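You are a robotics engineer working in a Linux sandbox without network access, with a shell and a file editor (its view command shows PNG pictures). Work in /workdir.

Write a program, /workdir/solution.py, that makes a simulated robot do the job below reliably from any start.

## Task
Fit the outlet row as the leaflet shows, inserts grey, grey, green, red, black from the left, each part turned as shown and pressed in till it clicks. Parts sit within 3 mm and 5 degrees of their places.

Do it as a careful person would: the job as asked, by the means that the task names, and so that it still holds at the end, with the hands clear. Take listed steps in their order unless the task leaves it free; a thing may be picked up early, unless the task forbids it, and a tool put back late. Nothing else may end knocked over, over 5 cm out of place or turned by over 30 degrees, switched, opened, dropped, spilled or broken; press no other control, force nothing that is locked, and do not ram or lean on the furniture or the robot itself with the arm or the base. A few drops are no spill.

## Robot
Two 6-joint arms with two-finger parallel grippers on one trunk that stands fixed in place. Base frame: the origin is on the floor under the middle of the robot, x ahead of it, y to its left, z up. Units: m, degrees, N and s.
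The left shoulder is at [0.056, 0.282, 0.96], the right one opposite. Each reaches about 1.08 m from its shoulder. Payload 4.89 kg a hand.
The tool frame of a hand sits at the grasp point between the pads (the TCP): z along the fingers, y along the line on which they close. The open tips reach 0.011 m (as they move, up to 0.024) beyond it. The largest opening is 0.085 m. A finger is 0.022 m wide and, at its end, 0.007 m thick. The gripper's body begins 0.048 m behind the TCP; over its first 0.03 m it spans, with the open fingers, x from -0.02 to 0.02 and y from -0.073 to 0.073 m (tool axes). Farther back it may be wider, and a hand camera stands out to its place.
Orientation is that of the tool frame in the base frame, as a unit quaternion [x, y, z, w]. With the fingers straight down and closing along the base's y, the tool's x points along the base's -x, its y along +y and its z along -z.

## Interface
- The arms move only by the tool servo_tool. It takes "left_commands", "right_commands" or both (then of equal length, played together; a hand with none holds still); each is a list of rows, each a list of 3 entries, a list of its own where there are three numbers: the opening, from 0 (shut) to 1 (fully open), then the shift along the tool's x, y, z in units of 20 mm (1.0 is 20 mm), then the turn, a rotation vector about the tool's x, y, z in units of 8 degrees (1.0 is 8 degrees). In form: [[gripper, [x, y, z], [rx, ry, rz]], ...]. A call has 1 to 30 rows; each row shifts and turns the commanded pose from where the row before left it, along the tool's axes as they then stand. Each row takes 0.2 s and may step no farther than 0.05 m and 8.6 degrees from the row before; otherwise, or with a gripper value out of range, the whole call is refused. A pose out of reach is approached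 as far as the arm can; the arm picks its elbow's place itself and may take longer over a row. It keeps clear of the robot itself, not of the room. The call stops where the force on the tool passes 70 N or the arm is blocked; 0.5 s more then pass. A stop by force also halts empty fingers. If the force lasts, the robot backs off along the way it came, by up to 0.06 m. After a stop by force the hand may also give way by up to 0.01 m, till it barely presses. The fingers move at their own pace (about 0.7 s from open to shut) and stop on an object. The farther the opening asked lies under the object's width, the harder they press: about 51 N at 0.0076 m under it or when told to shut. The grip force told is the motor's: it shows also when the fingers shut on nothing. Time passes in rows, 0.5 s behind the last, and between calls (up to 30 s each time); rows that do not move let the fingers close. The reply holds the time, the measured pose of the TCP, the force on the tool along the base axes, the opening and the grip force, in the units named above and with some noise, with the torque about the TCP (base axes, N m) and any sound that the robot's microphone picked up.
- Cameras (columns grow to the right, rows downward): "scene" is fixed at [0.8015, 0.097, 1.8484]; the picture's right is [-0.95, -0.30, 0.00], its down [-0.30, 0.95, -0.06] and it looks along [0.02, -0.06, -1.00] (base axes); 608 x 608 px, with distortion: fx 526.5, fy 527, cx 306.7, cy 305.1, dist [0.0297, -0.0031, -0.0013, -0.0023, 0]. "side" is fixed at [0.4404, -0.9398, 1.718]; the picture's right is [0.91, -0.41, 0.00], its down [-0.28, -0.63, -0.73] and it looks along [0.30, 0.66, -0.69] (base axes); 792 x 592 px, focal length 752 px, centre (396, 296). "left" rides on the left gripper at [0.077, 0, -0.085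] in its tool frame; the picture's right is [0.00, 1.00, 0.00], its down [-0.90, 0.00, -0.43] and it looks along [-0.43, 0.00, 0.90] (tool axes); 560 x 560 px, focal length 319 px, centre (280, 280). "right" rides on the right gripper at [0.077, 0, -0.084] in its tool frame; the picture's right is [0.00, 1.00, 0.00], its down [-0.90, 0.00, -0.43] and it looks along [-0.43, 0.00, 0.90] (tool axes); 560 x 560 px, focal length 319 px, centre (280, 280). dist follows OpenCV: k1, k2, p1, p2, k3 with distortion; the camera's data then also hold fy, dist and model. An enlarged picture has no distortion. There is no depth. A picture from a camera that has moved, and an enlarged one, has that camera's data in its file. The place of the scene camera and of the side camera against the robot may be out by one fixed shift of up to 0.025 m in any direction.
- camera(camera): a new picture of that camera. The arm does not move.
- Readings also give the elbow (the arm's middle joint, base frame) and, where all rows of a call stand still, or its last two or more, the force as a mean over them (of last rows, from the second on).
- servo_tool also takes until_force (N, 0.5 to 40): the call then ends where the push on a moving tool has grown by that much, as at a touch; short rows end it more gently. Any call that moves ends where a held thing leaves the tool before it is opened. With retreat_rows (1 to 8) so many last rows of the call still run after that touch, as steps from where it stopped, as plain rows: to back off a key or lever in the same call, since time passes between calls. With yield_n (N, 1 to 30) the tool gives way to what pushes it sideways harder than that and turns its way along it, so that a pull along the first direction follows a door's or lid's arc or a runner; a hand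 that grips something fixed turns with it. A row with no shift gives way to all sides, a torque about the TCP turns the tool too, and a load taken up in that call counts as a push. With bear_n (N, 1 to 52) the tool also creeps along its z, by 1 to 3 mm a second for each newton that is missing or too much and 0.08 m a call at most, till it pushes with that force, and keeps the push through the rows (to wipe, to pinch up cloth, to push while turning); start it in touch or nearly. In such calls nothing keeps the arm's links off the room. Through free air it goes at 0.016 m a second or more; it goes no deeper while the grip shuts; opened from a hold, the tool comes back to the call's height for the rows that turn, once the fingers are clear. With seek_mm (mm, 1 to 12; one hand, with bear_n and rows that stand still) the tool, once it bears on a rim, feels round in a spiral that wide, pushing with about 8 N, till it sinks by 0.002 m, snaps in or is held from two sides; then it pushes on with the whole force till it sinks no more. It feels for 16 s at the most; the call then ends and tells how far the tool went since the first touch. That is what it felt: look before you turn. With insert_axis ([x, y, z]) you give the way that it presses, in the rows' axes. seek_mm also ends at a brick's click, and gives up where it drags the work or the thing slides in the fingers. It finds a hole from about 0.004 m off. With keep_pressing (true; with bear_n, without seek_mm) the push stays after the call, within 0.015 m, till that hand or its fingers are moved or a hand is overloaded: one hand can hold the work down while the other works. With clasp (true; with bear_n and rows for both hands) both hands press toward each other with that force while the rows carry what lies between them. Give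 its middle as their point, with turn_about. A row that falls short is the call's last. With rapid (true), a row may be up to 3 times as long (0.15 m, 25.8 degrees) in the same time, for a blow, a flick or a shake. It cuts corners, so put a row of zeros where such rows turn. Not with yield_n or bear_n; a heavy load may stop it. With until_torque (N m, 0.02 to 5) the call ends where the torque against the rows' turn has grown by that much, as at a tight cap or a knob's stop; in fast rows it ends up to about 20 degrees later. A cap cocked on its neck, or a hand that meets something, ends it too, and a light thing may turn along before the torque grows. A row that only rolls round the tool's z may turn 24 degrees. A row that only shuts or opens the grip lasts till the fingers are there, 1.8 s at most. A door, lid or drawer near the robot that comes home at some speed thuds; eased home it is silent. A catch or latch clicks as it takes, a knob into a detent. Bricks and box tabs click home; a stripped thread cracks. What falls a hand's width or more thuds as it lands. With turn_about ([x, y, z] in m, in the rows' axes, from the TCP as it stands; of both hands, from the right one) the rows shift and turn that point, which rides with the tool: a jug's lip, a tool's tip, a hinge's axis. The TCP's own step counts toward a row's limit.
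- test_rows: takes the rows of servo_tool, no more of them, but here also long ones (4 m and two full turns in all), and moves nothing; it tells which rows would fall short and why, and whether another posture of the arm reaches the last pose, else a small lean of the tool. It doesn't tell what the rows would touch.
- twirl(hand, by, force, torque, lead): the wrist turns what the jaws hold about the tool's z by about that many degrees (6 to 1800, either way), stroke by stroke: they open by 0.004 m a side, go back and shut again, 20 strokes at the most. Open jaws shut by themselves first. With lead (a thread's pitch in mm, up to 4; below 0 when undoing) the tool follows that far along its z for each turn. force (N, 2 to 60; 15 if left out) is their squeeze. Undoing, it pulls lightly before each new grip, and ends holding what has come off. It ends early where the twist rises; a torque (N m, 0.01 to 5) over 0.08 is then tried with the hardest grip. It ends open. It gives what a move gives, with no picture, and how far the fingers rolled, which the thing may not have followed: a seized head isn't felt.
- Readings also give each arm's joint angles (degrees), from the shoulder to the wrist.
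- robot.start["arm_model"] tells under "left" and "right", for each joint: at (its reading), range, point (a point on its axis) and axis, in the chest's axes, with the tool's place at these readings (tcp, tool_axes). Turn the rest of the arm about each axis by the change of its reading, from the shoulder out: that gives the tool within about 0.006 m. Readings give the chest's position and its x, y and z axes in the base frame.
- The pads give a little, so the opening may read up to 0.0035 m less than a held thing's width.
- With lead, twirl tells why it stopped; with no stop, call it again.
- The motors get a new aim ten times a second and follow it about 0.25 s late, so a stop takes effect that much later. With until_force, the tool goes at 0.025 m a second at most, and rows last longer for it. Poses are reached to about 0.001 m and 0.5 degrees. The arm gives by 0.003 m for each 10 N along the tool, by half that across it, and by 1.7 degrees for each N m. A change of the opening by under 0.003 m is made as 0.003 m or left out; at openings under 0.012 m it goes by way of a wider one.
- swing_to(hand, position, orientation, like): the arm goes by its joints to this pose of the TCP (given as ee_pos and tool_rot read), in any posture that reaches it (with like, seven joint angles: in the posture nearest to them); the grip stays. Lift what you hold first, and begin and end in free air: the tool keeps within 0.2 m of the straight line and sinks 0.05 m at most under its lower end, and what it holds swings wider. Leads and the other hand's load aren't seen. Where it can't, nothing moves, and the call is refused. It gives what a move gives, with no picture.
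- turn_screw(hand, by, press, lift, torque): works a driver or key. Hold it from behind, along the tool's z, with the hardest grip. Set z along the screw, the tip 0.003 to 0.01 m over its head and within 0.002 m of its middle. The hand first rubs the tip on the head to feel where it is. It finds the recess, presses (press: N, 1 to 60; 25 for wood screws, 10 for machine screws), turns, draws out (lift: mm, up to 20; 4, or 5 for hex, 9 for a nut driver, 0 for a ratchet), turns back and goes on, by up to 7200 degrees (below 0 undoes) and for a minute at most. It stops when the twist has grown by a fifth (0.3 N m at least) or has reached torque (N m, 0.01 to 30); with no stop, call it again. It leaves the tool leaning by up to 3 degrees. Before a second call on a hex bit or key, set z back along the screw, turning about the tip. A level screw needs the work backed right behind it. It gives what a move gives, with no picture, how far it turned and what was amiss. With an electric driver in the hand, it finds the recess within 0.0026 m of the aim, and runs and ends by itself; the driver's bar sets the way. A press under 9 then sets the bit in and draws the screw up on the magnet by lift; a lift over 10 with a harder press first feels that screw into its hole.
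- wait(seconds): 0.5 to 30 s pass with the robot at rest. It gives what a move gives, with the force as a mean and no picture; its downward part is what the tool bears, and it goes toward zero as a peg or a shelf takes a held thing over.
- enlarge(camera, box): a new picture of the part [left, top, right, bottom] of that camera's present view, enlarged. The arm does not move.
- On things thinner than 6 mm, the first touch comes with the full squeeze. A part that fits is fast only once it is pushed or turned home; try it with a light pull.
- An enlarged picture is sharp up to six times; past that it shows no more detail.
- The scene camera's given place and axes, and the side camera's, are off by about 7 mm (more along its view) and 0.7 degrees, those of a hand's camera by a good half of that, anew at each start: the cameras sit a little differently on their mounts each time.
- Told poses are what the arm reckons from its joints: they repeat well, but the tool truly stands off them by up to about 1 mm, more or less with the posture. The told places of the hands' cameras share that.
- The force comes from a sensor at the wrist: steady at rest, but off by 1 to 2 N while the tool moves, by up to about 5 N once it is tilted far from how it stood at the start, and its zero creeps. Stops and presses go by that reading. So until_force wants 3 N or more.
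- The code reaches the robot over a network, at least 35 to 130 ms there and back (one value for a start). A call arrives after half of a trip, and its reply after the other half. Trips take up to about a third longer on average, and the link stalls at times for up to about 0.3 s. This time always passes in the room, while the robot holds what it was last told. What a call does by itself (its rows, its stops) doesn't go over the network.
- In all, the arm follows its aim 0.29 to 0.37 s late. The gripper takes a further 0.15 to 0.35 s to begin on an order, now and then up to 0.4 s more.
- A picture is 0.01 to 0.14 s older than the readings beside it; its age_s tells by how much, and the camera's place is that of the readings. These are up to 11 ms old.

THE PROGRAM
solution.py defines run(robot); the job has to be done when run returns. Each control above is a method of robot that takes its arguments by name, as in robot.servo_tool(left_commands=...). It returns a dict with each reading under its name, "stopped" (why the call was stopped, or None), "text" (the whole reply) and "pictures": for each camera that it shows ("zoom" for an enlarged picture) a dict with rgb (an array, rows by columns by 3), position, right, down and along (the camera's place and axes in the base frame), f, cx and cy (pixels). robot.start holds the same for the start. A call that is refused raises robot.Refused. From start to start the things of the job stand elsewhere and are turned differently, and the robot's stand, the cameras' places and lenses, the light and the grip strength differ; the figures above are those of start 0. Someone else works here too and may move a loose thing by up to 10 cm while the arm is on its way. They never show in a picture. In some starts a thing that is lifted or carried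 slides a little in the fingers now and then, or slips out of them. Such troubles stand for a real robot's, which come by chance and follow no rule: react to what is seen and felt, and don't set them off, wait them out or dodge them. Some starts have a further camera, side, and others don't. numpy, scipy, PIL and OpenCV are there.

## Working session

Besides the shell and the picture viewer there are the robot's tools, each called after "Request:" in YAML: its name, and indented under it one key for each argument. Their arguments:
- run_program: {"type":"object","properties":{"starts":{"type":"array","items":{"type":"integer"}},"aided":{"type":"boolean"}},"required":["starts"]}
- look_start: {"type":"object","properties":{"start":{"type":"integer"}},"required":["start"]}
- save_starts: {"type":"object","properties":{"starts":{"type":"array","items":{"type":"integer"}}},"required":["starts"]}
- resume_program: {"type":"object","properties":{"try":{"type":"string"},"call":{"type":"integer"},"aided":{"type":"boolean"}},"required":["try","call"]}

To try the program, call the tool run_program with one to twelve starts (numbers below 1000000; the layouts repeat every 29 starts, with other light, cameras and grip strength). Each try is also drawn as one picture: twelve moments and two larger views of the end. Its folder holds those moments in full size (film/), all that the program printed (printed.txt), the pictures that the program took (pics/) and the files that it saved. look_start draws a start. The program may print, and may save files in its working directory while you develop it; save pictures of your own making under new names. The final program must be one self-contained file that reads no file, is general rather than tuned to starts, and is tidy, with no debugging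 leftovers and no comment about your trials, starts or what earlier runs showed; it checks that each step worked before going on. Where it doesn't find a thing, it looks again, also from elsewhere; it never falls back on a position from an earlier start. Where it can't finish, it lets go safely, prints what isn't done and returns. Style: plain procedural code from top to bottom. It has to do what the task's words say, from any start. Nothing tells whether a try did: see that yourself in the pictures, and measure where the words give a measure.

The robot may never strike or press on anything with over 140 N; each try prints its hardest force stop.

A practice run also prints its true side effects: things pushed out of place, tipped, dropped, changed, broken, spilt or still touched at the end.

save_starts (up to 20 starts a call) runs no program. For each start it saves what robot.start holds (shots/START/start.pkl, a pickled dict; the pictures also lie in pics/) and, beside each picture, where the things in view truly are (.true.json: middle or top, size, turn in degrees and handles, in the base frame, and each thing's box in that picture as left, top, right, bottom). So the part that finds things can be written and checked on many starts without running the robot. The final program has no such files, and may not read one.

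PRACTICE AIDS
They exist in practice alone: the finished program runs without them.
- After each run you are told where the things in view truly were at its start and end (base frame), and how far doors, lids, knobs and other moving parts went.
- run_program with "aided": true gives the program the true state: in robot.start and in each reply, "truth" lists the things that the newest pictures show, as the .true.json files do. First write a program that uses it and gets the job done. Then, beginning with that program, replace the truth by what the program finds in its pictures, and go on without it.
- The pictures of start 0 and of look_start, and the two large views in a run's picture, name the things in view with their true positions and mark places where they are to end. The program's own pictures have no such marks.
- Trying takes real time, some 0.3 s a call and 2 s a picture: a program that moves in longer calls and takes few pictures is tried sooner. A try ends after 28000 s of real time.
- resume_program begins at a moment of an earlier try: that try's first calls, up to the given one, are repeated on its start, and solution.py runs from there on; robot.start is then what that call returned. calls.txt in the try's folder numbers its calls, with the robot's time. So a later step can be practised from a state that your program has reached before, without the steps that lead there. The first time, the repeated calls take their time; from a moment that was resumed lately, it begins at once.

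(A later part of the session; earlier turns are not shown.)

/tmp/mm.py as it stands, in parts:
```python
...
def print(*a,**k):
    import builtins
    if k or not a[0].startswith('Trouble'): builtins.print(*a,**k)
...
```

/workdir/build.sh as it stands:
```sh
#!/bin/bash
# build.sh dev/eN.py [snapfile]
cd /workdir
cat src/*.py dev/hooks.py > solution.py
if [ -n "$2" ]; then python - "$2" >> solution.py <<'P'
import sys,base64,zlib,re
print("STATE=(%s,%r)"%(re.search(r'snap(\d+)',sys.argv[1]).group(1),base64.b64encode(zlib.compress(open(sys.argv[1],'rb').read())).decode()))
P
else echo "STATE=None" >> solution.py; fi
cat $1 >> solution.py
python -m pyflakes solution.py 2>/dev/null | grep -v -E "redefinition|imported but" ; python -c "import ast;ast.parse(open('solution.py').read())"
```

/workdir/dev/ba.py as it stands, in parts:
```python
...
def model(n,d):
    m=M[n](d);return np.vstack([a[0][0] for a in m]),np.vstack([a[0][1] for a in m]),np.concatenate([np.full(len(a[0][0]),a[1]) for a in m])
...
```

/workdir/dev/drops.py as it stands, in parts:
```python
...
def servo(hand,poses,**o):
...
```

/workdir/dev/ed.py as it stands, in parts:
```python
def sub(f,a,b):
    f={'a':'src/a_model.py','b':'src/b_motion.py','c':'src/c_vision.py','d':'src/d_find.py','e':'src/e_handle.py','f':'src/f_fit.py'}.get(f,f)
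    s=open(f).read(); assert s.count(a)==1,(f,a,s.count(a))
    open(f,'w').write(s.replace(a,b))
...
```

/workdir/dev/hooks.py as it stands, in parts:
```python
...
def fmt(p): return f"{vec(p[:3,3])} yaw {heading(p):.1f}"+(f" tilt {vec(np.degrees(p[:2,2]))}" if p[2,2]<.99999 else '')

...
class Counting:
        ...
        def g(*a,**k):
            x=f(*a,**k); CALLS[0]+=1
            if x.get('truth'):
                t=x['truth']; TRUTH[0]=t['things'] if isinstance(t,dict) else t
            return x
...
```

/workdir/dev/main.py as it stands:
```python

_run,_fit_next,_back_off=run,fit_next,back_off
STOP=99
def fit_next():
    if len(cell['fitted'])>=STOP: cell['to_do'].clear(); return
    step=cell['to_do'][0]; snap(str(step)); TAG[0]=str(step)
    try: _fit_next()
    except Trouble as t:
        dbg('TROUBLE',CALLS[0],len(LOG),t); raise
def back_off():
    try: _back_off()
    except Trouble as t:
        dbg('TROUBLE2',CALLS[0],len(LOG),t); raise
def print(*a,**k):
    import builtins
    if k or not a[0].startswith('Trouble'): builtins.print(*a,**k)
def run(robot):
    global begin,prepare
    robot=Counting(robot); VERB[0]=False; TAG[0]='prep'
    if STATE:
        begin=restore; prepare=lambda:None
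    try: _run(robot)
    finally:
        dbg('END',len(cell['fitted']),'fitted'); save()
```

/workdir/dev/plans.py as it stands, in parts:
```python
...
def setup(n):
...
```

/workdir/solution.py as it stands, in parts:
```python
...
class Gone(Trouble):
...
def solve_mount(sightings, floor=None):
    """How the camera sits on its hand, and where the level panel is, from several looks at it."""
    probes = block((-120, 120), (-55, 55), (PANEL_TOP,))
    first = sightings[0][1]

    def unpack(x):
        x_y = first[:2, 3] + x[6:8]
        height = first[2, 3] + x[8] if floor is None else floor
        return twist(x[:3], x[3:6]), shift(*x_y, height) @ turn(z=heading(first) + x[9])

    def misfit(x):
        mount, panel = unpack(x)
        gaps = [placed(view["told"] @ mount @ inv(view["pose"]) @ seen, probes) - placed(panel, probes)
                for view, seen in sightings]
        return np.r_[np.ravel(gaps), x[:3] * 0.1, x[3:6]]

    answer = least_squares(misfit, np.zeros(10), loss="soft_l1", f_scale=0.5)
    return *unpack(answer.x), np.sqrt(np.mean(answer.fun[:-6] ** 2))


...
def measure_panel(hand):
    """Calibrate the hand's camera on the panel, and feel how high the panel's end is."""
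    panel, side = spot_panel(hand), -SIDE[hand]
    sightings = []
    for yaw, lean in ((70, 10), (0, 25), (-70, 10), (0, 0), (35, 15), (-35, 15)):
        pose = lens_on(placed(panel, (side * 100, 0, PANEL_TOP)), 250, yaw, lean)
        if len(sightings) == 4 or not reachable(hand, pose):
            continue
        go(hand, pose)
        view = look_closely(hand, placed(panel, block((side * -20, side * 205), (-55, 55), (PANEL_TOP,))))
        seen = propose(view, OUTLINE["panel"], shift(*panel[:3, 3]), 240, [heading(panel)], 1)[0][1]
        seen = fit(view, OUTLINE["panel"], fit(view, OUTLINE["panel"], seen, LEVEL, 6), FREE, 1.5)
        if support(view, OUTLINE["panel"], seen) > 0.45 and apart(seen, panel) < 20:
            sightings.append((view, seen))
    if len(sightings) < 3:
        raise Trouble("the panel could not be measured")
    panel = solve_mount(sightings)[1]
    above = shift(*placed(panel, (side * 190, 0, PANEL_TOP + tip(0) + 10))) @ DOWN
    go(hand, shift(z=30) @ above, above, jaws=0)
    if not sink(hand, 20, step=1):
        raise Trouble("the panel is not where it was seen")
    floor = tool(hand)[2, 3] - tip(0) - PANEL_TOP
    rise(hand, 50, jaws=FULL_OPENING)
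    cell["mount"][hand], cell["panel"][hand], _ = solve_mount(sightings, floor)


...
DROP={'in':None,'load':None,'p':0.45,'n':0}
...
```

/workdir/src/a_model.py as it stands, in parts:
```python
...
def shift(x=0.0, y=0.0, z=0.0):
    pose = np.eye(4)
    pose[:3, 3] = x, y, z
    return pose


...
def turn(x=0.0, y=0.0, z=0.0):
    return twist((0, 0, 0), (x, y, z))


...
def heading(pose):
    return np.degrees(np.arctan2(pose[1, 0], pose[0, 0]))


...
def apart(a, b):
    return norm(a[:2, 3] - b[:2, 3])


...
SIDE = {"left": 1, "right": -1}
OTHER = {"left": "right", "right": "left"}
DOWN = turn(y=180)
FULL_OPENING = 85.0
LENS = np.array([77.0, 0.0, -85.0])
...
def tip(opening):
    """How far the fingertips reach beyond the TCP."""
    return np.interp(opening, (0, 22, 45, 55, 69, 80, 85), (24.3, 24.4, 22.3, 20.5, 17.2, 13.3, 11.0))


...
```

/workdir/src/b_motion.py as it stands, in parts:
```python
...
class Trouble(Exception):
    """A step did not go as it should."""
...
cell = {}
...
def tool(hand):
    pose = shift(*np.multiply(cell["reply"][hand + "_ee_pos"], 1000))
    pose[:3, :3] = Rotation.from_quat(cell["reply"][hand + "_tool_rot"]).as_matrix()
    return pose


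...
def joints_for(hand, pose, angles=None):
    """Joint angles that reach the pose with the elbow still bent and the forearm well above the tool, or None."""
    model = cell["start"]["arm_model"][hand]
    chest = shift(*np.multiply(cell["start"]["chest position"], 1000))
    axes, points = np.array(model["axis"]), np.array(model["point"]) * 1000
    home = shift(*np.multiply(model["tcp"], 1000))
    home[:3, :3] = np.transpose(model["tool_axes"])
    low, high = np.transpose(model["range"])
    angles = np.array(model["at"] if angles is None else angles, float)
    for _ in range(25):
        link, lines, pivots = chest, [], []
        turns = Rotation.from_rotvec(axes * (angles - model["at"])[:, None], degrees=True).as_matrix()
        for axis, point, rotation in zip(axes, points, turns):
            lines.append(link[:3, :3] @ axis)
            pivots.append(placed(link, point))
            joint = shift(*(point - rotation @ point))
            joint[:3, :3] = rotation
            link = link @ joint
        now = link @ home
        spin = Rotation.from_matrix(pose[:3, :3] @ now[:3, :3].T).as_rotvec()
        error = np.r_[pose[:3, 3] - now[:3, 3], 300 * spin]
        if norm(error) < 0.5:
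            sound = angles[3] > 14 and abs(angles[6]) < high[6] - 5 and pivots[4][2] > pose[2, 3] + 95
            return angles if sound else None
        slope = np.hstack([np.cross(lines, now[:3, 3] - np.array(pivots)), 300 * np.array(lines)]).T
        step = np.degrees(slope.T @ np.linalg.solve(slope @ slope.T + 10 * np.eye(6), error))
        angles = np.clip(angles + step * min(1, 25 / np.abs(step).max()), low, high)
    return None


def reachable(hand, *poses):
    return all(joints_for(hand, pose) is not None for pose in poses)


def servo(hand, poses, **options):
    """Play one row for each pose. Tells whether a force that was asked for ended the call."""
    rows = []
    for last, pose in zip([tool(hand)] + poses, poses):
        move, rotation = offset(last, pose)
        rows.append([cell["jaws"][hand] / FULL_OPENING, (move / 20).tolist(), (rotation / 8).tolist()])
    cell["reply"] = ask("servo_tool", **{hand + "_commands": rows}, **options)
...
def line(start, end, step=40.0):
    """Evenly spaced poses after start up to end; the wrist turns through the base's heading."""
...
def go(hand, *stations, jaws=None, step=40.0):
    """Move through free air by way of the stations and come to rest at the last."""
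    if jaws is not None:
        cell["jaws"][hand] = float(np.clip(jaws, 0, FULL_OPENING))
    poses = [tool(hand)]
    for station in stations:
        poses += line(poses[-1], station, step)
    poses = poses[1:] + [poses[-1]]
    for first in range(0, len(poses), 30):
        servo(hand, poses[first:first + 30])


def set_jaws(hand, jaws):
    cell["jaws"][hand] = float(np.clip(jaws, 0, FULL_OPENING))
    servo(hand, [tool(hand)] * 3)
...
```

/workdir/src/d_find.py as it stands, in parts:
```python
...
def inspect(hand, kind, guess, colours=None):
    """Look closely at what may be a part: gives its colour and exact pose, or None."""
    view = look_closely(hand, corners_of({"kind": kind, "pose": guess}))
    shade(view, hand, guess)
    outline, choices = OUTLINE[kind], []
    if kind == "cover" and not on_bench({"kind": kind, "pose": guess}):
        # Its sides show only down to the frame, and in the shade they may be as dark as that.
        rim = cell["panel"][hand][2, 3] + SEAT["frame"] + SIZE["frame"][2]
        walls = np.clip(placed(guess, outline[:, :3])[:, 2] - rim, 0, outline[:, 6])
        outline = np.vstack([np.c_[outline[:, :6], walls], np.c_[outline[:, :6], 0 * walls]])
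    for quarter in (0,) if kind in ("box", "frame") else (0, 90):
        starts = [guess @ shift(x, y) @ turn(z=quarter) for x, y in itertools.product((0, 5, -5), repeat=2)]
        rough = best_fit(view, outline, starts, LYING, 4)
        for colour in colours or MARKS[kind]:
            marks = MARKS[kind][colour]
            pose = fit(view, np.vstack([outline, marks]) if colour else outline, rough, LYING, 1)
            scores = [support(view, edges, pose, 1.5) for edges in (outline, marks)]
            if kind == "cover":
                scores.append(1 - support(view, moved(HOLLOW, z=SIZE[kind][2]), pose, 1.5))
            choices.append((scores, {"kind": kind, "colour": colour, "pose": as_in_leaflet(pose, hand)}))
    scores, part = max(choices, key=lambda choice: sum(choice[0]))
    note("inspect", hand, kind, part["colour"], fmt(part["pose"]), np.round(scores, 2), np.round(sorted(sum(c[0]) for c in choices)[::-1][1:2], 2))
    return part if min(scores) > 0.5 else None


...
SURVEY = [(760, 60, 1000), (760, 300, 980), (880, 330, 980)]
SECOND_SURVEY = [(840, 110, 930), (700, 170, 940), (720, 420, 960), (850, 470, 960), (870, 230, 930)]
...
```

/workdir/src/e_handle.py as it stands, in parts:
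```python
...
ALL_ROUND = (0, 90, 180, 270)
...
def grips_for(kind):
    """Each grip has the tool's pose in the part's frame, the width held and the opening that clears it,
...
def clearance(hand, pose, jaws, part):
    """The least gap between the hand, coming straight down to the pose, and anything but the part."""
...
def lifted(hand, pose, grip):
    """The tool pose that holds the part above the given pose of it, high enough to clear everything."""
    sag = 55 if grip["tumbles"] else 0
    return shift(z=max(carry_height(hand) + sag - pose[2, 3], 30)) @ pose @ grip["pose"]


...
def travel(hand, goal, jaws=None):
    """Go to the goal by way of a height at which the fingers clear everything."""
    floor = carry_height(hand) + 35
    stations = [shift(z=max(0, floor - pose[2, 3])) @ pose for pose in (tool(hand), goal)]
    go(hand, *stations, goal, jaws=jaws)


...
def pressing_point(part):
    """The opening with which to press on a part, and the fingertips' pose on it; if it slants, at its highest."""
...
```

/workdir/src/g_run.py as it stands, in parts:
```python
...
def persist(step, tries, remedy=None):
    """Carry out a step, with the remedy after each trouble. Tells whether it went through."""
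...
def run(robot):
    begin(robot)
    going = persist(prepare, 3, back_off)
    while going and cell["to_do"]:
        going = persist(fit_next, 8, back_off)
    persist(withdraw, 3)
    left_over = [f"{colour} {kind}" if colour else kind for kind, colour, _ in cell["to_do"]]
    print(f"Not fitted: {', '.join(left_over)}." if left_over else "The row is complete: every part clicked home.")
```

```bash
cd /workdir && grep -h -B3 "out of reach" runs/03[6-9]*/dbg.txt runs/040*/dbg.txt | cut -c1-330 | head -70
```

```text
  gripped 68.8 17.6 [1.0 0.2 -0.2]
  held [-0.83 0.08 -4.53] 0.25 SLID [-0.5 1.2 -4.5 3.3 -0.0 0.1] 0.75
  goal [-0.06 -0.31 0.00] 0.55
   419 729s l [817.6 -141.1 837.8] e [-0.8 1.3 0.5] [-0.2 -0.5 0.0] F [-1.1 1.0 0.0] w 68.8 19 left hand out of reach, approached as far as the arm can: row 1 (row 1: joint 3 at its end (1 is at the shoulder); short by 0.003 m and 1.0 degrees)
   421 731s l [816.6 -141.3 836.5] e [-1.8 1.1 -0.8] [-0.3 -0.5 0.0] F [-0.7 0.7 -0.5] w 68.8 19 left hand out of reach, approached as far as the arm can: row 1 (row 1: joint 3 at its end (1 is at the shoulder); short by 0.004 m and 1.0 degrees)
  left over 17.3 of 26.2 [-1.1 1.4 -17.3 -0.0 0.0 0.1]
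  held [0.19 0.38 0.10] 0.74 free [0.2 -0.1 0.5 -0.1 -0.0 0.0] 0.75
  goal [0.10 -0.29 0.00] 0.71
   429 740s l [817.1 -141.3 836.1] e [-1.0 1.1 -1.1] [-0.3 0.0 0.1] F [0.2 0.5 -0.2] w 68.8 19 left hand out of reach, approached as far as the arm can: row 1 (row 1: joint 3 at its end (1 is at the shoulder); short by 0.004 m and 1.0 degrees)
   431 742s l [817.0 -141.0 837.6] e [-1.1 1.4 0.4] [-0.3 0.0 0.1] F [-0.5 0.6 -0.3] w 68.8 19 left hand out of reach, approached as far as the arm can: row 1 (row 1: joint 3 at its end (1 is at the shoulder); short by 0.003 m and 1.0 degrees)
   433 744s l [816.1 -142.5 837.2] e [-2.0 -0.1 -0.0] [0.2 -0.5 -0.4] F [-0.7 0.6 -0.7] w 68.8 19 left hand out of reach, approached as far as the arm can: row 1 (row 1: joint 3 at its end (1 is at the shoulder); short by 0.003 m and 1.0 degrees)
  left over 17.2 of 26.2 [-1.4 0.5 -17.1 -0.1 -0.5 0.4]
   435 765s l [818.4 -143.0 812.3] F [-9.9 -6.5 9.3] w 69.2 19 ('bear_n', 10) ('seek_mm', 3) ('insert_axis', [0.12375423173664972, -0.0027403151362406677, 0.992309115548288]) left hand out of reach, approached as far as the arm can: row 3 (row 3: joint 3 at its end (1 is at the shoulder); short by 0.0 m and 0.0 degrees) the left
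  left over 5.3 [0.3 -0.6 5.3]
   437 769s l [822.9 -139.3 823.1] e [4.5 3.8 -19.2] [-0.3 -0.6 -0.5] F [-0.9 0.3 1.3] w 74.0 0 left hand out of reach, approached as far as the arm can: row 2 (row 2: joint 3 at its end (1 is at the shoulder); short by 0.015 m and 0.0 degrees)
  inspect left insert black [820.7 -142.2 769.2] yaw -86.6 [0.77 1.  ] [0.79]
  askew 3.49
   440 771s l [821.3 -138.1 851.7] e [301.3 -568.1 -148.3] [-0.3 -7.7 -0.7] F [-0.9 0.6 0.0] w 74.0 0 left hand out of reach, approached as far as the arm can: row 1 (row 1: joint 3 at its end (1 is at the shoulder); short by 0.01 m and 0.0 degrees)
   441 774s r [751.7 -209.6 893.5] e [-69.0 -67.4 43.4] [0.2 0.1 -0.8] F [-0.6 0.1 -0.7] w 0.0 39 right hand out of reach, approached as far as the arm can: row 10 (row 10: the arm would meet the other arm; short by 0.022 m and 0.0 degrees)
   442 775s r [751.6 -209.7 893.5] e [-69.1 -67.5 53.4] [0.2 0.0 -0.8] F [-0.6 0.4 -0.7] w 0.0 39 right hand out of reach, approached as far as the arm can: row 1 (row 1: the arm would meet the other arm; short by 0.022 m and 0.0 degrees)
   443 776s r [751.6 -209.7 893.5] e [-69.1 -67.5 53.4] [0.2 0.0 -0.8] F [-0.7 0.4 -0.6] w 0.0 39 right hand out of reach, approached as far as the arm can: row 1 (row 1: the arm would meet the other arm; short by 0.037 m and 0.0 degrees)
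   444 777s r [751.7 -209.7 893.5] e [-69.0 -67.5 53.4] [0.2 0.0 -0.8] F [-0.5 0.3 -0.7] w 0.0 39 right hand out of reach, approached as far as the arm can: row 1 (row 1: the arm would meet the other arm; short by 0.037 m and 0.0 degrees)
   445 778s r [751.6 -209.7 893.5] e [-69.1 -67.5 53.4] [0.2 0.0 -0.8] F [-0.3 0.4 -0.9] w 0.0 39 right hand out of reach, approached as far as the arm can: row 1 (row 1: the arm would meet the other arm; short by 0.037 m and 0.0 degrees)
   446 779s r [751.6 -209.7 893.5] e [-69.1 -67.5 53.4] [0.2 0.0 -0.8] F [-0.5 0.4 -0.7] w 0.0 38 right hand out of reach, approached as far as the arm can: row 1 (row 1: the arm would meet the other arm; short by 0.037 m and 0.0 degrees)
   447 780s r [751.6 -209.7 893.5] e [-69.1 -67.5 53.4] [0.2 0.0 -0.8] F [-0.7 0.6 -0.7] w 0.0 39 right hand out of reach, approached as far as the arm can: row 1 (row 1: the arm would meet the other arm; short by 0.037 m and 0.0 degrees)
--
  held [0.01 0.11 0.51] 0.82 free [-0.0 -0.0 0.2 -0.9 0.0 0.1] 0.96
  goal [0.82 0.23 -0.00] 0.56
  left over 9.7 of 10.4 [-1.4 0.1 -9.6 0.3 -0.2 0.2]
   549 955s r [817.9 142.3 831.2] F [-1.6 -0.9 2.3] w 55.2 18 ('bear_n', 10) ('seek_mm', 3) ('insert_axis', [0.1634168616816117, 0.004994114578857648, 0.9865444684035818]) right hand out of reach, approached as far as the arm can: row 3 (row 3: joint 3 at its end (1 is at the shoulder); short by 0.0 m and 0.0 degrees) the right 
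--
  blob [953.6 -121.6 745.8] [(237, 0.94, 179), (234, 0.94, 179), (234, 0.94, 179), (233, 0.94, 179), (220, 0.92, 179)]
  placed cover ('[953.4 -121.3 746.5]', 179, np.float64(739.5))
  roll right 179 -> 180 [951.3 -123.4 764.4] yaw -137.9 tilt [-6.8 -6.9] -> [679.7 -122.6 763.8] yaw -90.1 tilt [-0.0 -9.9]
   781 1391s r [906.5 -85.5 868.9] e [-45.2 38.4 36.5] [-24.4 5.5 65.3] F [0.0 -0.3 -0.7] w 63.2 0 right hand out of reach, approached as far as the arm can: row 7 (row 7: joint 3 at its end (1 is at the shoulder); short by 0.004 m and 3.0 degrees)
   782 1392s r [906.4 -87.7 867.1] e [-45.2 36.1 46.7] [-23.2 5.6 62.9] F [0.6 -0.1 -0.6] w 63.2 0 right hand out of reach, approached as far as the arm can: row 1 (row 1: joint 3 at its end (1 is at the shoulder); short by 0.004 m and 3.0 degrees)
   783 1392s r [906.9 -89.9 864.2] e [-44.7 33.9 43.8] [-22.1 5.5 59.8] F [1.2 0.0 -1.0] w 63.2 0 right hand out of reach, approached as far as the arm can: row 1 (row 1: joint 3 at its end (1 is at the shoulder); short by 0.004 m and 3.0 degrees)
   784 1394s r [907.4 -92.2 862.3] e [-44.2 31.6 41.9] [-20.8 5.4 57.4] F [0.3 -0.2 -0.6] w 63.2 0 right hand out of reach, approached as far as the arm can: row 1 (row 1: joint 3 at its end (1 is at the shoulder); short by 0.004 m and 3.0 degrees)
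   785 1394s r [908.1 -94.5 860.1] e [-43.5 29.3 39.7] [-19.5 5.5 54.4] F [0.0 0.5 -0.7] w 63.2 0 right hand out of reach, approached as far as the arm can: row 1 (row 1: joint 3 at its end (1 is at the shoulder); short by 0.004 m and 3.0 degrees)
   786 1396s r [910.8 -98.0 856.1] e [-40.8 25.8 35.7] [-17.3 5.1 49.1] F [-0.4 0.1 -0.7] w 63.2 0 right hand out of reach, approached as far as the arm can: row 2 (row 2: joint 3 at its end (1 is at the shoulder); short by 0.008 m and 6.0 degrees)
   787 1397s r [915.6 -103.1 849.3] e [-36.0 20.7 28.9] [-13.9 5.0 41.2] F [0.1 0.0 -1.5] w 63.2 0 right hand out of reach, approached as far as the arm can: row 2 (row 2: joint 3 at its end (1 is at the shoulder); short by 0.005 m and 3.0 degrees)
TROUBLE 787 233 the arm does not get there
   788 1398s r [913.8 -103.6 866.4] e [-1.8 -0.5 -17.9] [0.1 -0.2 0.1] F [0.6 0.8 -1.7] w 63.2 0 right hand out of reach, approached as far as the arm can: row 2 (row 2: joint 3 at its end (1 is at the shoulder); short by 0.018 m and 0.0 degrees)
SNAP 789 ('cover', 'red', 71.0)
  roll right 179 -> 180 [951.3 -123.4 764.4] yaw -137.9 tilt [-6.8 -6.9] -> [679.7 -122.6 763.8] yaw -90.1 tilt [-0.0 -9.9]
   790 1408s r [912.1 -103.9 884.2] e [-39.6 20.0 51.8] [-13.9 4.2 41.2] F [0.0 0.0 -0.8] w 63.2 0 right hand out of reach, approached as far as the arm can: row 2 (row 2: joint 3 at its end (1 is at the shoulder); short by 0.008 m and 6.0 degrees)
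--
  held [0.31 0.12 -0.12] 0.88 free [0.3 -0.2 0.4 -0.1 0.0 -0.0] 0.88
  goal [0.48 -0.01 -0.00] 0.54
  left over 9.5 of 10.4 [-0.9 -0.2 -9.5 -0.3 0.2 -0.1]
   680 1258s r [818.0 142.4 831.0] F [-1.2 -1.0 2.0] w 55.2 17 ('bear_n', 10) ('seek_mm', 3) ('insert_axis', [0.15747737083832375, -0.004302889854417561, 0.9875132215888303]) right hand out of reach, approached as far as the arm can: row 3 (row 3: the arm is stretched; short by 0.0 m and 0.0 degrees) the right tool went since th
  left over 4.6 [2.7 0.8 4.6]
   683 1262s r [816.0 141.4 860.0] e [296.0 571.4 -140.0] [-0.2 -7.8 -0.0] F [0.2 -0.4 -0.2] w 60.5 0 right hand out of reach, approached as far as the arm can: row 1 (row 1: joint 3 at its end (1 is at the shoulder); short by 0.01 m and 0.0 degrees)
   684 1265s l [743.8 214.2 902.3] e [-76.1 72.8 46.7] [-0.1 0.2 0.2] F [0.6 0.1 -0.1] w 40.9 0 left hand out of reach, approached as far as the arm can: row 10 (row 10: the arm would meet the other arm; short by 0.031 m and 0.0 degrees)
   685 1266s l [743.8 214.5 902.1] e [-76.1 73.1 56.5] [-0.1 0.2 0.2] F [-0.1 0.1 0.0] w 40.9 0 left hand out of reach, approached as far as the arm can: row 1 (row 1: the arm would meet the other arm; short by 0.024 m and 0.0 degrees)
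   686 1267s l [743.8 214.5 902.1] e [-76.1 73.1 56.5] [-0.1 0.2 0.2] F [0.2 0.1 -0.2] w 40.9 0 left hand out of reach, approached as far as the arm can: row 1 (row 1: the arm would meet the other arm; short by 0.04 m and 0.0 degrees)
   687 1268s l [743.8 214.5 902.1] e [-76.1 73.1 56.5] [-0.1 0.2 0.2] F [0.3 0.0 0.4] w 40.9 0 left hand out of reach, approached as far as the arm can: row 1 (row 1: the arm would meet the other arm; short by 0.04 m and 0.0 degrees)
   688 1269s l [743.8 214.5 902.1] e [-76.1 73.1 56.5] [-0.1 0.2 0.2] F [0.3 0.2 -0.1] w 40.9 0 left hand out of reach, approached as far as the arm can: row 1 (row 1: the arm would meet the other arm; short by 0.04 m and 0.0 degrees)
   689 1270s l [743.8 214.5 902.1] e [-76.1 73.1 56.5] [-0.1 0.2 0.2] F [0.3 -0.2 0.0] w 40.9 0 left hand out of reach, approached as far as the arm can: row 1 (row 1: the arm would meet the other arm; short by 0.04 m and 0.0 degrees)
   690 1271s l [743.8 214.5 902.1] e [-76.1 73.1 56.5] [-0.1 0.2 0.2] F [0.1 -0.2 -0.2] w 40.9 0 left hand out of reach, approached as far as the arm can: row 1 (row 1: the arm would meet the other arm; short by 0.04 m and 0.0 degrees)
```

```bash
cd /workdir && grep -n -E "TROUBLE (506|510)" -B14 -A14 runs/040_start12/dbg.txt | cut -c1-250 | head -60; echo ------; grep -n -i -E "pop" -B16 -A14 runs/040_start15/dbg.txt | cut -c1-300
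```

```text
207-DROP jack [819.6 -132.1 815.6] yaw -90.3 tilt [0.2 0.1]
208-TROUBLE 478 145 the jack slipped out of the fingers
209-SNAP 479 ('jack', None, 131.5)
210-  views from 145 120
211-  blob [699.6 -196.1 747.8] [(43, 0.9, 89), (43, 0.91, 89), (41, 0.88, 90), (39, 0.83, 91), (38, 0.85, 89)]
212-  placed jack ('[696.2 -196.5 748.6]', 89, np.float64(740.0))
213-  views from 148 0
214-  blob [696.2 -196.5 748.6] [(77, 0.93, 90), (77, 0.93, 90), (77, 0.93, 90), (75, 0.91, 90), (35, 0.66, 90)]
215-  placed jack ('[696.1 -197.1 748.4]', 90, np.float64(739.8))
216-  TRUE network jack [0.696, -0.196, 0.748] 80.0 90 [0.74, 0.757]
217-  inspect right jack None [662.4 -175.5 739.8] yaw 44.2 [1. 1.] [0.5]
218-  roll right 90 -> 90 [701.2 -197.9 780.8] yaw -9.6 tilt [10.3 -1.6] -> [879.4 -276.1 780.7] yaw -90.2 tilt [-0.0 -9.9]
219-   506 878s r [701.3 -197.1 782.5] e [0.6 1.1 2.0] [-0.0 -0.2 0.0] F [-1.0 -0.1 0.1] w 8.0 0 stopped in row 3 (right hand): the held thing left the tool; the commanded pose is now the measured one
220-  gripped 8.0 0.1 [0.1 0.8 1.7]
221:TROUBLE 506 155 the fingers did not close on the jack
222-SNAP 507 ('jack', None, 131.5)
223:TROUBLE 510 155 the jack is not under the fingers
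224-SNAP 511 ('jack', None, 131.5)
225-  views from 155 120
226-  blob [693.3 -199.7 747.8] [(34, 0.78, 91), (34, 0.78, 91), (33, 0.77, 92), (31, 0.79, 87), (29, 0.77, 87)]
227-  placed jack ('[695.0 -200.8 748.1]', 91, np.float64(739.3))
228-  views from 158 0
229-  blob [695.0 -200.8 748.1] [(70, 0.87, 90), (70, 0.87, 90), (70, 0.86, 90), (37, 0.68, 85), (33, 0.63, 90)]
230-  placed jack ('[694.9 -200.8 748.4]', 90, np.float64(739.9))
231-  TRUE network jack [0.695, -0.2, 0.748] 76.0 90 [0.74, 0.757]
232-  roll right 90 -> 30 [686.2 -198.4 768.8] yaw -14.8 tilt [-27.4 7.4] -> [879.4 -284.2 768.6] yaw -90.2 tilt [-0.1 -28.6]
233-  gripped 14.8 48.6 [0.1 0.2 -0.9]
234-  set down [0.0 0.9 0.3]
235-  views from 164 120
236-  blob [879.4 -278.3 747.8] [(54, 0.94, 1), (53, 0.94, 1), (52, 0.93, 2), (52, 0.94, 1), (52, 0.93, 1)]
237-  placed jack ('[879.3 -278.3 748.1]', 1, np.float64(739.8))
------
288-SNAP 571 ('jack', None, 131.5)
289-  direct right 0 [666.9 -196.6 773.9] yaw 85.1
290-  inspect right jack None [666.7 -194.4 739.8] yaw -95.4 [1. 1.] [0.75]
291-  gripped 16.8 42.8 [0.4 -0.6 -0.8]
292-  held [0.34 0.14 -0.02] 1.0 free [0.7 0.1 0.6 0.0 0.2 -0.0] 1.0
293-  goal [0.35 0.26 -0.00] 0.93
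294-  left over 5.4 of 6.2 [-0.6 0.1 -5.4 -0.2 -0.1 -0.1]
295-   584 1061s r [819.8 -130.5 829.5] F [-2.8 0.1 2.7] w 16.8 43 ('bear_n', 40) ('seek_mm', 3) ('insert_axis', [0.0014204190236119655, -0.004241251169094883, 0.9999899970491294]) the right tool went since the first touch: [-0.0003, 0.0001, -0.0075] stopped in row 3 (right hand): it sank and bears 
296-  left over -2.3 [-0.1 0.5 -2.3]
297-SNAP 586 ('frame', None, 0.0)
298-  direct left 15 [938.8 41.3 770.6] yaw -2.8 tilt [-14.8 0.7]
299-  inspect left frame None [946.3 3.1 739.6] yaw -93.5 [0.97 0.97] []
300-  gripped 14.7 21.3 [0.9 0.0 -0.1]
301-  held [0.21 -0.58 0.50] 0.78 free [0.2 -0.8 0.1 -0.3 -0.0 0.7] 0.77
302-  goal [0.29 -0.73 0.01] 0.6
303-  left over 2.8 of 13.0 [-1.1 0.0 -2.7 0.2 -0.1 -0.0]
304:   608 1104s l [819.7 -35.1 834.1] e [0.2 0.9 -25.5] [0.3 0.3 0.0] F [0.6 -0.4 0.8] w 0.0 43 heard: pop
305-  press left [0.2 -0.0 -0.2 -0.3 -1.3] click
306-SNAP 609 ('cover', 'grey', -142.0)
307-  direct right 10 [798.6 -278.1 767.1] yaw 91.8 tilt [0.3 -9.9]
308-  inspect right cover grey [798.9 -274.9 740.2] yaw 1.8 [1.   0.96 1.  ] [2.5]
309-  gripped 54.8 16.4 [-0.4 -0.2 0.8]
310-DROP cover [816.6 72.7 833.5] yaw -74.2 tilt [0.3 0.1]
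311-TROUBLE 617 173 the cover slipped out of the fingers
312-SNAP 618 ('cover', 'grey', -142.0)
313-  views from 173 120
314-  blob [820.7 -43.3 787.8] [(21, 0.55, 16), (16, 0.53, 16), (5, 0.48, 30), (1, 0.46, 38), (0, 0.45, 34)]
315-  blob [936.7 104.7 827.8] []
316-  blob [788.7 -19.3 819.8] [(112, 1.0, 0), (64, 0.65, 180), (56, 0.63, 180), (8, 0.48, 172), (5, 0.47, 160)]
317-  placed cover ('[810.6 -22.5 816.3]', 0, np.float64(809.4))
318-  views from 176 0
```

```bash
cd /workdir && ls dev; grep -h TROUBLE runs/037_*/dbg.txt runs/036_*/dbg.txt | sed -E 's/TROUBLE2? [0-9]+ [0-9]+ //' | sort | uniq -c | sort -rn; grep -c "did not click" runs/037_*/dbg.txt
```

```text
ba.py
ba2.py
ba3.pkl
drops.py
dstat.py
e1.py
e10.py
e11.py
e12.py
e13.py
e14.py
e15.py
e16.py
e2.py
e3.py
e4.py
e5.py
e6.py
e7.py
e8.py
e9.py
ed.py
geo.py
hooks.py
kin.py
last.py
lib0.py
m_drop.py
m_flip.py
m_tumble.py
main.py
off.py
pics.py
plans.py
replay.py
shares.py
showlog.py
stat.py
tips.py
tumble.py
     10 the frame cannot be brought to its place
      7 the jack has tipped over and cannot be got at
      7 the insert slipped out of the fingers
      6 the fingers met something above the frame
      6 the cover has tipped over and cannot be got at
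      5 the cover slipped out of the fingers
      4 the jack did not click
      2 the insert is not where it was
      2 the frame is not where it was
      2 the fingers did not close on the cover
      2 the box is not where it was
      1 the jack under the panel is out of sight
      1 the fingers did not close on the box
      1 the box slipped out of the fingers
      1 the arm does not get there
runs/037_start119/dbg.txt:0
runs/037_start121/dbg.txt:0
runs/037_start122/dbg.txt:0
runs/037_start123/dbg.txt:0
runs/037_start124/dbg.txt:0
runs/037_start126/dbg.txt:1
runs/037_start132/dbg.txt:0
runs/037_start138/dbg.txt:0
runs/037_start139/dbg.txt:0
runs/037_start140/dbg.txt:0
runs/037_start143/dbg.txt:1
runs/037_start144/dbg.txt:0
```

```bash
cd /workdir && cat dev/plans.py dev/ed.py; grep -n "joints_for\|reachable(" src/*.py
```

```text
exec(open('dev/off.py').read())
COL={'power':'grey','charger':'green','aerial':'red','data':'black'}
def setup(n):
    r=Fake(); r.start=pickle.load(open(f'shots/{n}/start.pkl','rb')); begin(r)
    T=[]
    for f in glob.glob(f'shots/{n}/pics/*.true.json'):
        for t in json.load(open(f))['things']:
            if not any(t['name']==u['name'] and t['centre']==u['centre'] for u in T): T.append(t)
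    for h in SIDE: cell['panel'][h]=shift(820,0,740)@turn(z=-90)
    for t in T:
        w=t['name'].split()
        k={'box':'box','insert':'insert','jack':'jack','frame':'frame','cover':'cover'}.get(w[-1])
        if not k: continue
        p=shift(t['centre'][0]*1000,t['centre'][1]*1000,740)@turn(z=t['yaw'])
        cell['loose'].append(dict(kind=k,colour=COL.get(w[0]),pose=as_in_leaflet(p,'left')))
    return T
if __name__=='__main__' and len(sys.argv)>1:
  for n in range(29):
    setup(n); out=[]
    for kind,colour,x in STEPS:
        goal=shift(x,0,SEAT[kind])
        c=[p for p in cell['loose'] if (p['kind'],p['colour'])==(kind,colour)]
        if not c: out.append(f'[no {kind} {colour}]'); continue
        part=min(c,key=lambda part: apart(part["pose"], cell["panel"]["left"] @ goal))
        w=plan(part,goal,MOST_LEAN[kind])
        if not w:
            rel=any(plan(part,s,30) for s in itertools.islice(free_spots(part, cell['panel']['left'] @ shift(goal[0, 3], -120)), 0, 60, 6))
            out.append(f"{kind} {colour} {np.round(part['pose'][:2,3])} {heading(part['pose']):.0f} {'relay' if rel else 'STUCK'}")
        forget(part); cell['fitted'].append({**part,'pose':cell['panel']['left']@goal})
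    print(n,out,flush=True)
def sub(f,a,b):
    f={'a':'src/a_model.py','b':'src/b_motion.py','c':'src/c_vision.py','d':'src/d_find.py','e':'src/e_handle.py','f':'src/f_fit.py'}.get(f,f)
    s=open(f).read(); assert s.count(a)==1,(f,a,s.count(a))
    open(f,'w').write(s.replace(a,b))
def cut(f,a,b,new):
    """replace from the start of a up to the start of b (or the end)"""
    f={'a':'src/a_model.py','b':'src/b_motion.py','c':'src/c_vision.py','d':'src/d_find.py','e':'src/e_handle.py','f':'src/f_fit.py'}.get(f,f)
    s=open(f).read(); assert s.count(a)==1,(f,a,s.count(a)); i=s.index(a); j=s.index(b,i+1) if b else len(s)
    open(f,'w').write(s[:i]+new+s[j:])
src/b_motion.py:51:def joints_for(hand, pose, angles=None):
src/b_motion.py:81:def reachable(hand, *poses):
src/b_motion.py:82:    return all(joints_for(hand, pose) is not None for pose in poses)
src/d_find.py:49:        if len(sightings) == 4 or not reachable(hand, pose):
src/d_find.py:256:        if len(views) < count and reachable(hand, station) and clearance(hand, station, FULL_OPENING, None) > 25:
src/e_handle.py:105:        if (reachable(hand, lifted(hand, start, grip), lifted(hand, end, grip), start @ grip["pose"], end @ grip["pose"])
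src/e_handle.py:241:        if (wrist_turn(pose @ grip["pose"]) < 140 and reachable(hand, lifted(hand, pose, grip), pose @ grip["pose"])
src/e_handle.py:265:            if clearance(hand, start, grip["open"], part) > 2 and reachable(hand, start, lifted(hand, pose, grip)):
src/e_handle.py:316:        if reachable(hand, pose, shift(z=headroom + 30) @ pose) and clearance(hand, pose, jaws, part) > 1.5:
```

```bash
cd /workdir && rm -rf /tmp/src_040 && cp -r src /tmp/src_040 && sed -i "s/    for h in SIDE: cell\['panel'\]\[h\]=shift(820,0,740)@turn(z=-90)/    for h in SIDE: cell['panel'][h]=shift(820,0,740)@turn(z=-90); cell['leaflet'][h]=200/" dev/plans.py && (python dev/plans.py x > /tmp/plans_old.txt 2>&1; true) && python - <<'E'
exec(open('dev/ed.py').read())
sub('b','''def joints_for(hand, pose, angles=None):
    """Joint angles that reach the pose with the elbow still bent and the forearm well above the tool, or None."""''','''def elbow_bend(hand, pose):
    """How far the elbow is bent with the tool at the pose; 0 if that cannot be reached with the forearm well above the tool."""''')
sub('b','''    angles = np.array(model["at"] if angles is None else angles, float)''','''    angles = np.array(model["at"], float)''')
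sub('b','''            sound = angles[3] > 14 and abs(angles[6]) < high[6] - 5 and pivots[4][2] > pose[2, 3] + 95
            return angles if sound else None''','''            return angles[3] if abs(angles[6]) < high[6] - 5 and pivots[4][2] > pose[2, 3] + 95 else 0''')
sub('b','''low, high)
    return None


def reachable(hand, *poses):
    return all(joints_for(hand, pose) is not None for pose in poses)
''','''low, high)
    return 0


def reachable(hand, *poses, bend=17):
    return all(elbow_bend(hand, pose) > bend for pose in poses)


def drawn_in(hand, pose):
    """The pose, moved toward the shoulder as far as the arm needs in order to reach it."""
    way = np.r_[SHOULDER * (1, SIDE[hand]) - pose[:2, 3], 0]
    nearer = (shift(*way * distance / norm(way)) @ pose for distance in range(0, 100, 5))
    return next((near for near in nearer if reachable(hand, near)), pose)
''')
sub('a','''DOWN = turn(y=180)
''','''SHOULDER = np.array([56.0, 282.0])
DOWN = turn(y=180)
''')
sub('b','''        servo(hand, poses[first:first + 30])

''','''        servo(hand, poses[first:first + 30])
    if apart(tool(hand), stations[-1]) > 15:
        raise Trouble("the arm does not get there")

''')
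sub('e','''    stations = [shift(z=max(0, floor - pose[2, 3])) @ pose for pose in (tool(hand), goal)]
    go(hand, *stations, goal, jaws=jaws)''','''    start, end = (shift(z=max(0, floor - pose[2, 3])) @ pose for pose in (tool(hand), goal))
    go(hand, *[drawn_in(hand, pose) for pose in [start] + line(start, end, 38)], goal, jaws=jaws)''')
sub('e','''        if (reachable(hand, lifted(hand, start, grip), lifted(hand, end, grip), start @ grip["pose"], end @ grip["pose"])
''','''        if (reachable(hand, lifted(hand, start, grip), start @ grip["pose"])
                and reachable(hand, lifted(hand, end, grip), end @ grip["pose"], bend=23)
''')
sub('d','min(scores) > 0.5 else None','min(scores) > 0.45 else None')
sub('src/g_run.py','persist(fit_next, 8, back_off)','persist(fit_next, 12, back_off)')
E
python dev/plans.py x > /tmp/plans_new.txt 2>&1; echo OLD; cut -c1-260 /tmp/plans_old.txt; echo NEW; diff /tmp/plans_old.txt /tmp/plans_new.txt | grep '^>' | cut -c1-300
```

```text
OLD
0 ['[no cover red]', '[no cover black]']
1 ['[no cover red]', '[no cover black]']
2 ['[no cover red]', '[no cover black]']
3 ['jack None [826. -95.] -99 STUCK', '[no cover red]', '[no cover black]']
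4 ['[no cover red]', '[no cover black]']
5 ['jack None [ 816. -150.] -85 STUCK', '[no cover red]', '[no cover black]']
6 ['jack None [821. -82.] -95 STUCK', '[no cover red]', '[no cover black]']
7 ['jack None [ 729. -187.] -98 STUCK', '[no cover red]', '[no cover black]']
8 ['insert red [1045.  285.] 33 relay', '[no cover red]', '[no cover black]']
9 ['[no cover red]', '[no cover black]']
10 ['insert green [809. 234.] -118 STUCK', '[no cover red]', '[no cover black]']
11 ['[no cover red]', '[no cover black]']
12 ['[no cover red]', '[no cover black]']
13 ['[no cover red]', '[no cover black]']
14 ['[no cover red]', '[no cover black]']
15 ['[no cover red]', '[no cover black]']
16 ['insert red [1050.  244.] -13 STUCK', 'jack None [ 823. -228.] -120 relay', '[no cover red]', '[no cover black]']
17 ['[no cover red]', '[no cover black]']
18 ['[no cover red]', '[no cover black]']
19 ['[no cover red]', '[no cover black]']
20 ['[no cover red]', '[no cover black]']
21 ['[no cover red]', '[no cover black]']
22 ['jack None [ 732. -171.] -57 relay', '[no cover red]', '[no cover black]']
23 ['jack None [ 824. -133.] -87 STUCK', '[no cover red]', '[no cover black]']
24 ['jack None [ 813. -132.] -94 STUCK', '[no cover red]', '[no cover black]']
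25 ['[no cover red]', '[no cover black]']
26 ['[no cover red]', '[no cover black]']
27 ['jack None [ 735. -122.] -87 STUCK', '[no cover red]', '[no cover black]']
28 ['jack None [ 726. -191.] -71 relay', '[no cover red]', '[no cover black]']
NEW
> 0 ['cover grey [ 803. -245.] 18 relay', '[no cover red]', '[no cover black]']
> 1 ['cover grey [ 820. -248.] -14 relay', '[no cover red]', '[no cover black]']
> 2 ['cover grey [ 810. -307.] -19 relay', '[no cover red]', '[no cover black]']
> 3 ['jack None [826. -95.] -99 STUCK', 'cover grey [ 825. -280.] -1 relay', '[no cover red]', '[no cover black]']
> 4 ['cover grey [ 841. -287.] -11 relay', '[no cover red]', '[no cover black]']
> 5 ['jack None [ 816. -150.] -85 STUCK', 'cover grey [ 801. -301.] 5 relay', '[no cover red]', '[no cover black]']
> 6 ['jack None [821. -82.] -95 STUCK', 'cover grey [ 849. -260.] -32 relay', '[no cover red]', '[no cover black]']
> 7 ['jack None [ 729. -187.] -98 STUCK', 'cover grey [ 842. -301.] 4 relay', '[no cover red]', '[no cover black]']
> 8 ['insert red [1045.  285.] 33 relay', 'cover grey [ 814. -297.] 6 relay', '[no cover red]', '[no cover black]']
> 9 ['cover grey [ 789. -274.] -22 relay', '[no cover red]', '[no cover black]']
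> 10 ['insert green [809. 234.] -118 STUCK', 'cover grey [ 852. -288.] -5 relay', '[no cover red]', '[no cover black]']
> 11 ['cover grey [ 798. -307.] 9 relay', '[no cover red]', '[no cover black]']
> 12 ['cover grey [ 792. -311.] 16 relay', '[no cover red]', '[no cover black]']
> 13 ['cover grey [ 795. -321.] -11 relay', '[no cover red]', '[no cover black]']
> 14 ['cover grey [ 753. -290.] 15 relay', '[no cover red]', '[no cover black]']
> 15 ['cover grey [ 799. -275.] 2 relay', '[no cover red]', '[no cover black]']
> 16 ['insert red [1050.  244.] -13 STUCK', 'jack None [ 823. -228.] -120 relay', 'cover grey [ 839. -315.] 12 relay', '[no cover red]', '[no cover black]']
> 17 ['cover grey [ 833. -243.] -18 relay', '[no cover red]', '[no cover black]']
> 18 ['cover grey [ 819. -289.] -23 relay', '[no cover red]', '[no cover black]']
> 19 ['cover grey [ 789. -254.] -4 relay', '[no cover red]', '[no cover black]']
> 20 ['cover grey [ 849. -286.] 0 relay', '[no cover red]', '[no cover black]']
> 21 ['cover grey [ 833. -273.] -15 relay', '[no cover red]', '[no cover black]']
> 22 ['insert red [1048.  312.] -25 relay', 'jack None [ 732. -171.] -57 relay', 'cover grey [ 836. -278.] -25 relay', '[no cover red]', '[no cover black]']
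> 23 ['jack None [ 824. -133.] -87 STUCK', 'cover grey [ 784. -309.] -7 relay', '[no cover red]', '[no cover black]']
> 24 ['jack None [ 813. -132.] -94 STUCK', 'cover grey [ 828. -319.] -26 relay', '[no cover red]', '[no cover black]']
> 25 ['cover grey [ 869. -263.] -1 relay', '[no cover red]', '[no cover black]']
> 26 ['cover grey [ 805. -329.] 10 relay', '[no cover red]', '[no cover black]']
> 27 ['jack None [ 735. -122.] -87 STUCK', 'cover grey [ 854. -309.] -32 relay', '[no cover red]', '[no cover black]']
> 28 ['jack None [ 726. -191.] -71 relay', 'cover grey [ 814. -273.] -4 relay', '[no cover red]', '[no cover black]']
```

```bash
cd /workdir && cat > /tmp/t.py <<'E'
import sys; sys.argv=sys.argv[:1]
exec(open('/workdir/dev/plans.py').read())
for n in (0,5,11,17,23,33):
    setup(n)
    print(n,cell['start']['chest position'],[[round(elbow_bend(h,shift(x,SIDE[h]*y,z)@DOWN)) for x,y,z in SURVEY+SECOND_SURVEY+[(740,90,1000),(700,30,1000),(780,140,1000),(780,205,1000),(520,430,1000)]] for h in SIDE][:1])
for n in (8,16,22):
    setup(n)
    part=[p for p in cell['loose'] if p['colour']=='red' and p['kind']=='insert'][0]
    print(n,fmt(part['pose']))
    for lean in (0,10,20):
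        jaws,point=pressing_point(part)
        st=sorted((point @ turn(z=q) for q in ALL_ROUND), key=lambda pose: abs(heading(pose)))
        print('  touch',lean,[[round(elbow_bend('left',shift(z=dz)@s@turn(y=-lean)@DOWN@shift(z=-tip(jaws)))) for dz in (0,50)] for s in st[:3]])
    print('  grips',sorted([(g['lean'],round(elbow_bend('left',lifted('left',part['pose'],g))),round(clearance('left',part['pose']@g['pose'],g['open'],part))) for g in grips_for('insert') if elbow_bend('left',lifted('left',part['pose'],g))>5]))
E
python /tmp/t.py; grep -E "insert', 'red" -A16 runs/037_start132/dbg.txt | cut -c1-150 | head -24
```

```text
0 [-0.0001, -0.0001, 0.96] [[53, 74, 43, 44, 82, 86, 56, 46, 61, 63, 57, 62, 115]]
5 [0.0001, -0.0, 0.9601] [[53, 74, 43, 44, 82, 86, 56, 46, 61, 63, 57, 63, 115]]
11 [-0.0002, -0.0001, 0.9601] [[53, 74, 43, 44, 82, 86, 56, 46, 61, 63, 57, 62, 115]]
17 [-0.0001, 0.0, 0.9601] [[53, 74, 43, 44, 82, 86, 56, 46, 61, 63, 57, 62, 115]]
23 [-0.0001, -0.0, 0.9601] [[53, 74, 43, 44, 82, 86, 56, 46, 61, 63, 57, 62, 115]]
33 [-0.0, 0.0001, 0.96] [[53, 74, 43, 44, 82, 86, 56, 46, 61, 63, 57, 62, 115]]
8 [1045.  285.  740.] yaw 33.00 tilt [0. 0.]
  touch 0 [[0, 0], [0, 0], [0, 0]]
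  touch 10 [[0, 0], [0, 0], [0, 0]]
  touch 20 [[0, 0], [0, 0], [0, 0]]
  grips [(25, 11, 7), (25, 11, 7), (30, 14, 10), (30, 14, 10), (30, 23, 5), (30, 23, 5)]
16 [1050.  244.  740.] yaw -13.00 tilt [0. 0.]
  touch 0 [[0, 0], [0, 0], [0, 0]]
  touch 10 [[0, 0], [0, 0], [0, 0]]
  touch 20 [[14, 8], [0, 0], [0, 0]]
  grips [(25, 25, -3), (25, 25, -3), (30, 35, -3), (30, 35, -3)]
22 [1048.  312.  740.] yaw -25.00 tilt [0. 0.]
  touch 0 [[0, 0], [0, 0], [0, 0]]
  touch 10 [[0, 0], [0, 0], [0, 0]]
  touch 20 [[21, 17], [0, 0], [0, 0]]
  grips [(20, 16, 39), (20, 16, 39), (25, 29, 35), (25, 29, 35), (30, 37, 27), (30, 37, 30)]
SNAP 280 ('insert', 'red', 71.0)
  relay left 25 [75.0 -120.0 0.0]
  inspect left insert red [1049.3 243.7 739.9] yaw -13.4 [0.74 1.  ] [0.74]
  gripped 68.7 16.3 [-0.5 -0.1 -0.6]
  set down [0.2 -0.8 0.4]
  direct right 0 [698.7 -75.4 775.0] yaw -0.2
  inspect right insert red [698.9 -76.1 740.1] yaw -90.3 [0.95 1.  ] [0.94]
  gripped 68.7 17.7 [0.3 0.5 1.0]
  held [-0.77 0.60 0.06] 0.6 SLID [-0.8 -0.5 0.6 -0.9 -0.0 0.1] 0.77
  goal [0.04 -0.09 0.00] 0.0
  left over 9.5 of 26.2 [-0.4 0.2 -9.5 0.1 0.2 0.2]
  inspect right insert red [820.7 -71.6 769.5] yaw -90.2 [0.85 1.  ] [0.82]
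  askew -0.08
  press right [-0.3 -0.3 -1.5] click
SNAP 314 ('insert', 'black', 142.0)
  direct left 10 [708.7 411.8 774.7] yaw -19.0 tilt [-9.4 3.2]
  inspect left insert black [711.7 410.6 739.7] yaw -109.0 [0.81 1.  ] [0.81]
```

```bash
cd /workdir && python - <<'E'
exec(open('dev/ed.py').read())
sub('d','''    answer = least_squares(misfit, np.zeros(10), loss="soft_l1", f_scale=0.5)
    return *unpack(answer.x), np.sqrt(np.mean(answer.fun[:-6] ** 2))''','''    return unpack(least_squares(misfit, np.zeros(10), loss="soft_l1", f_scale=0.5).x)''')
sub('d','cell["mount"][hand], cell["panel"][hand], _ = solve_mount','cell["mount"][hand], cell["panel"][hand] = solve_mount')
E
./build.sh dev/main.py; grep -c "DROP" solution.py; cat dev/stat.py
```

```text
0
import sys,re,glob
for d in sorted(glob.glob(f'runs/{sys.argv[1]}_start*'),key=lambda d:int(d.split('start')[1])):
    out=[];step=''
    for l in open(d+'/dbg.txt'):
        if l.startswith('SNAP'): step=' '.join(re.findall(r"'(\w+)'",l))+' '+l.split()[-1].rstrip(')')
        m=re.search(r'SLID \[(.*?)\] (\S+)',l)
        if m:
            v=list(map(float,m.group(1).split()))
            if max(map(abs,v[:3]))>2 or max(map(abs,v[3:]))>2.5: out.append(f'   slid {step} {v} {m.group(2)}')
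        if l.startswith(('TROUBLE','FATAL','DROP','  placed','  TRUE','  relay','  turned')): out.append(f'   {l.strip()[:110]} <{step}>')
        if 'pop' in l: out.append('   POP '+l[:80])
        if l.startswith('END'): out.insert(0,l.strip())
    print(d.split('start')[1],f"({int(d.split('start')[1])%29})",*[o+'\n' for o in out[:int(sys.argv[2]) if len(sys.argv)>2 else 14]],end='')
```

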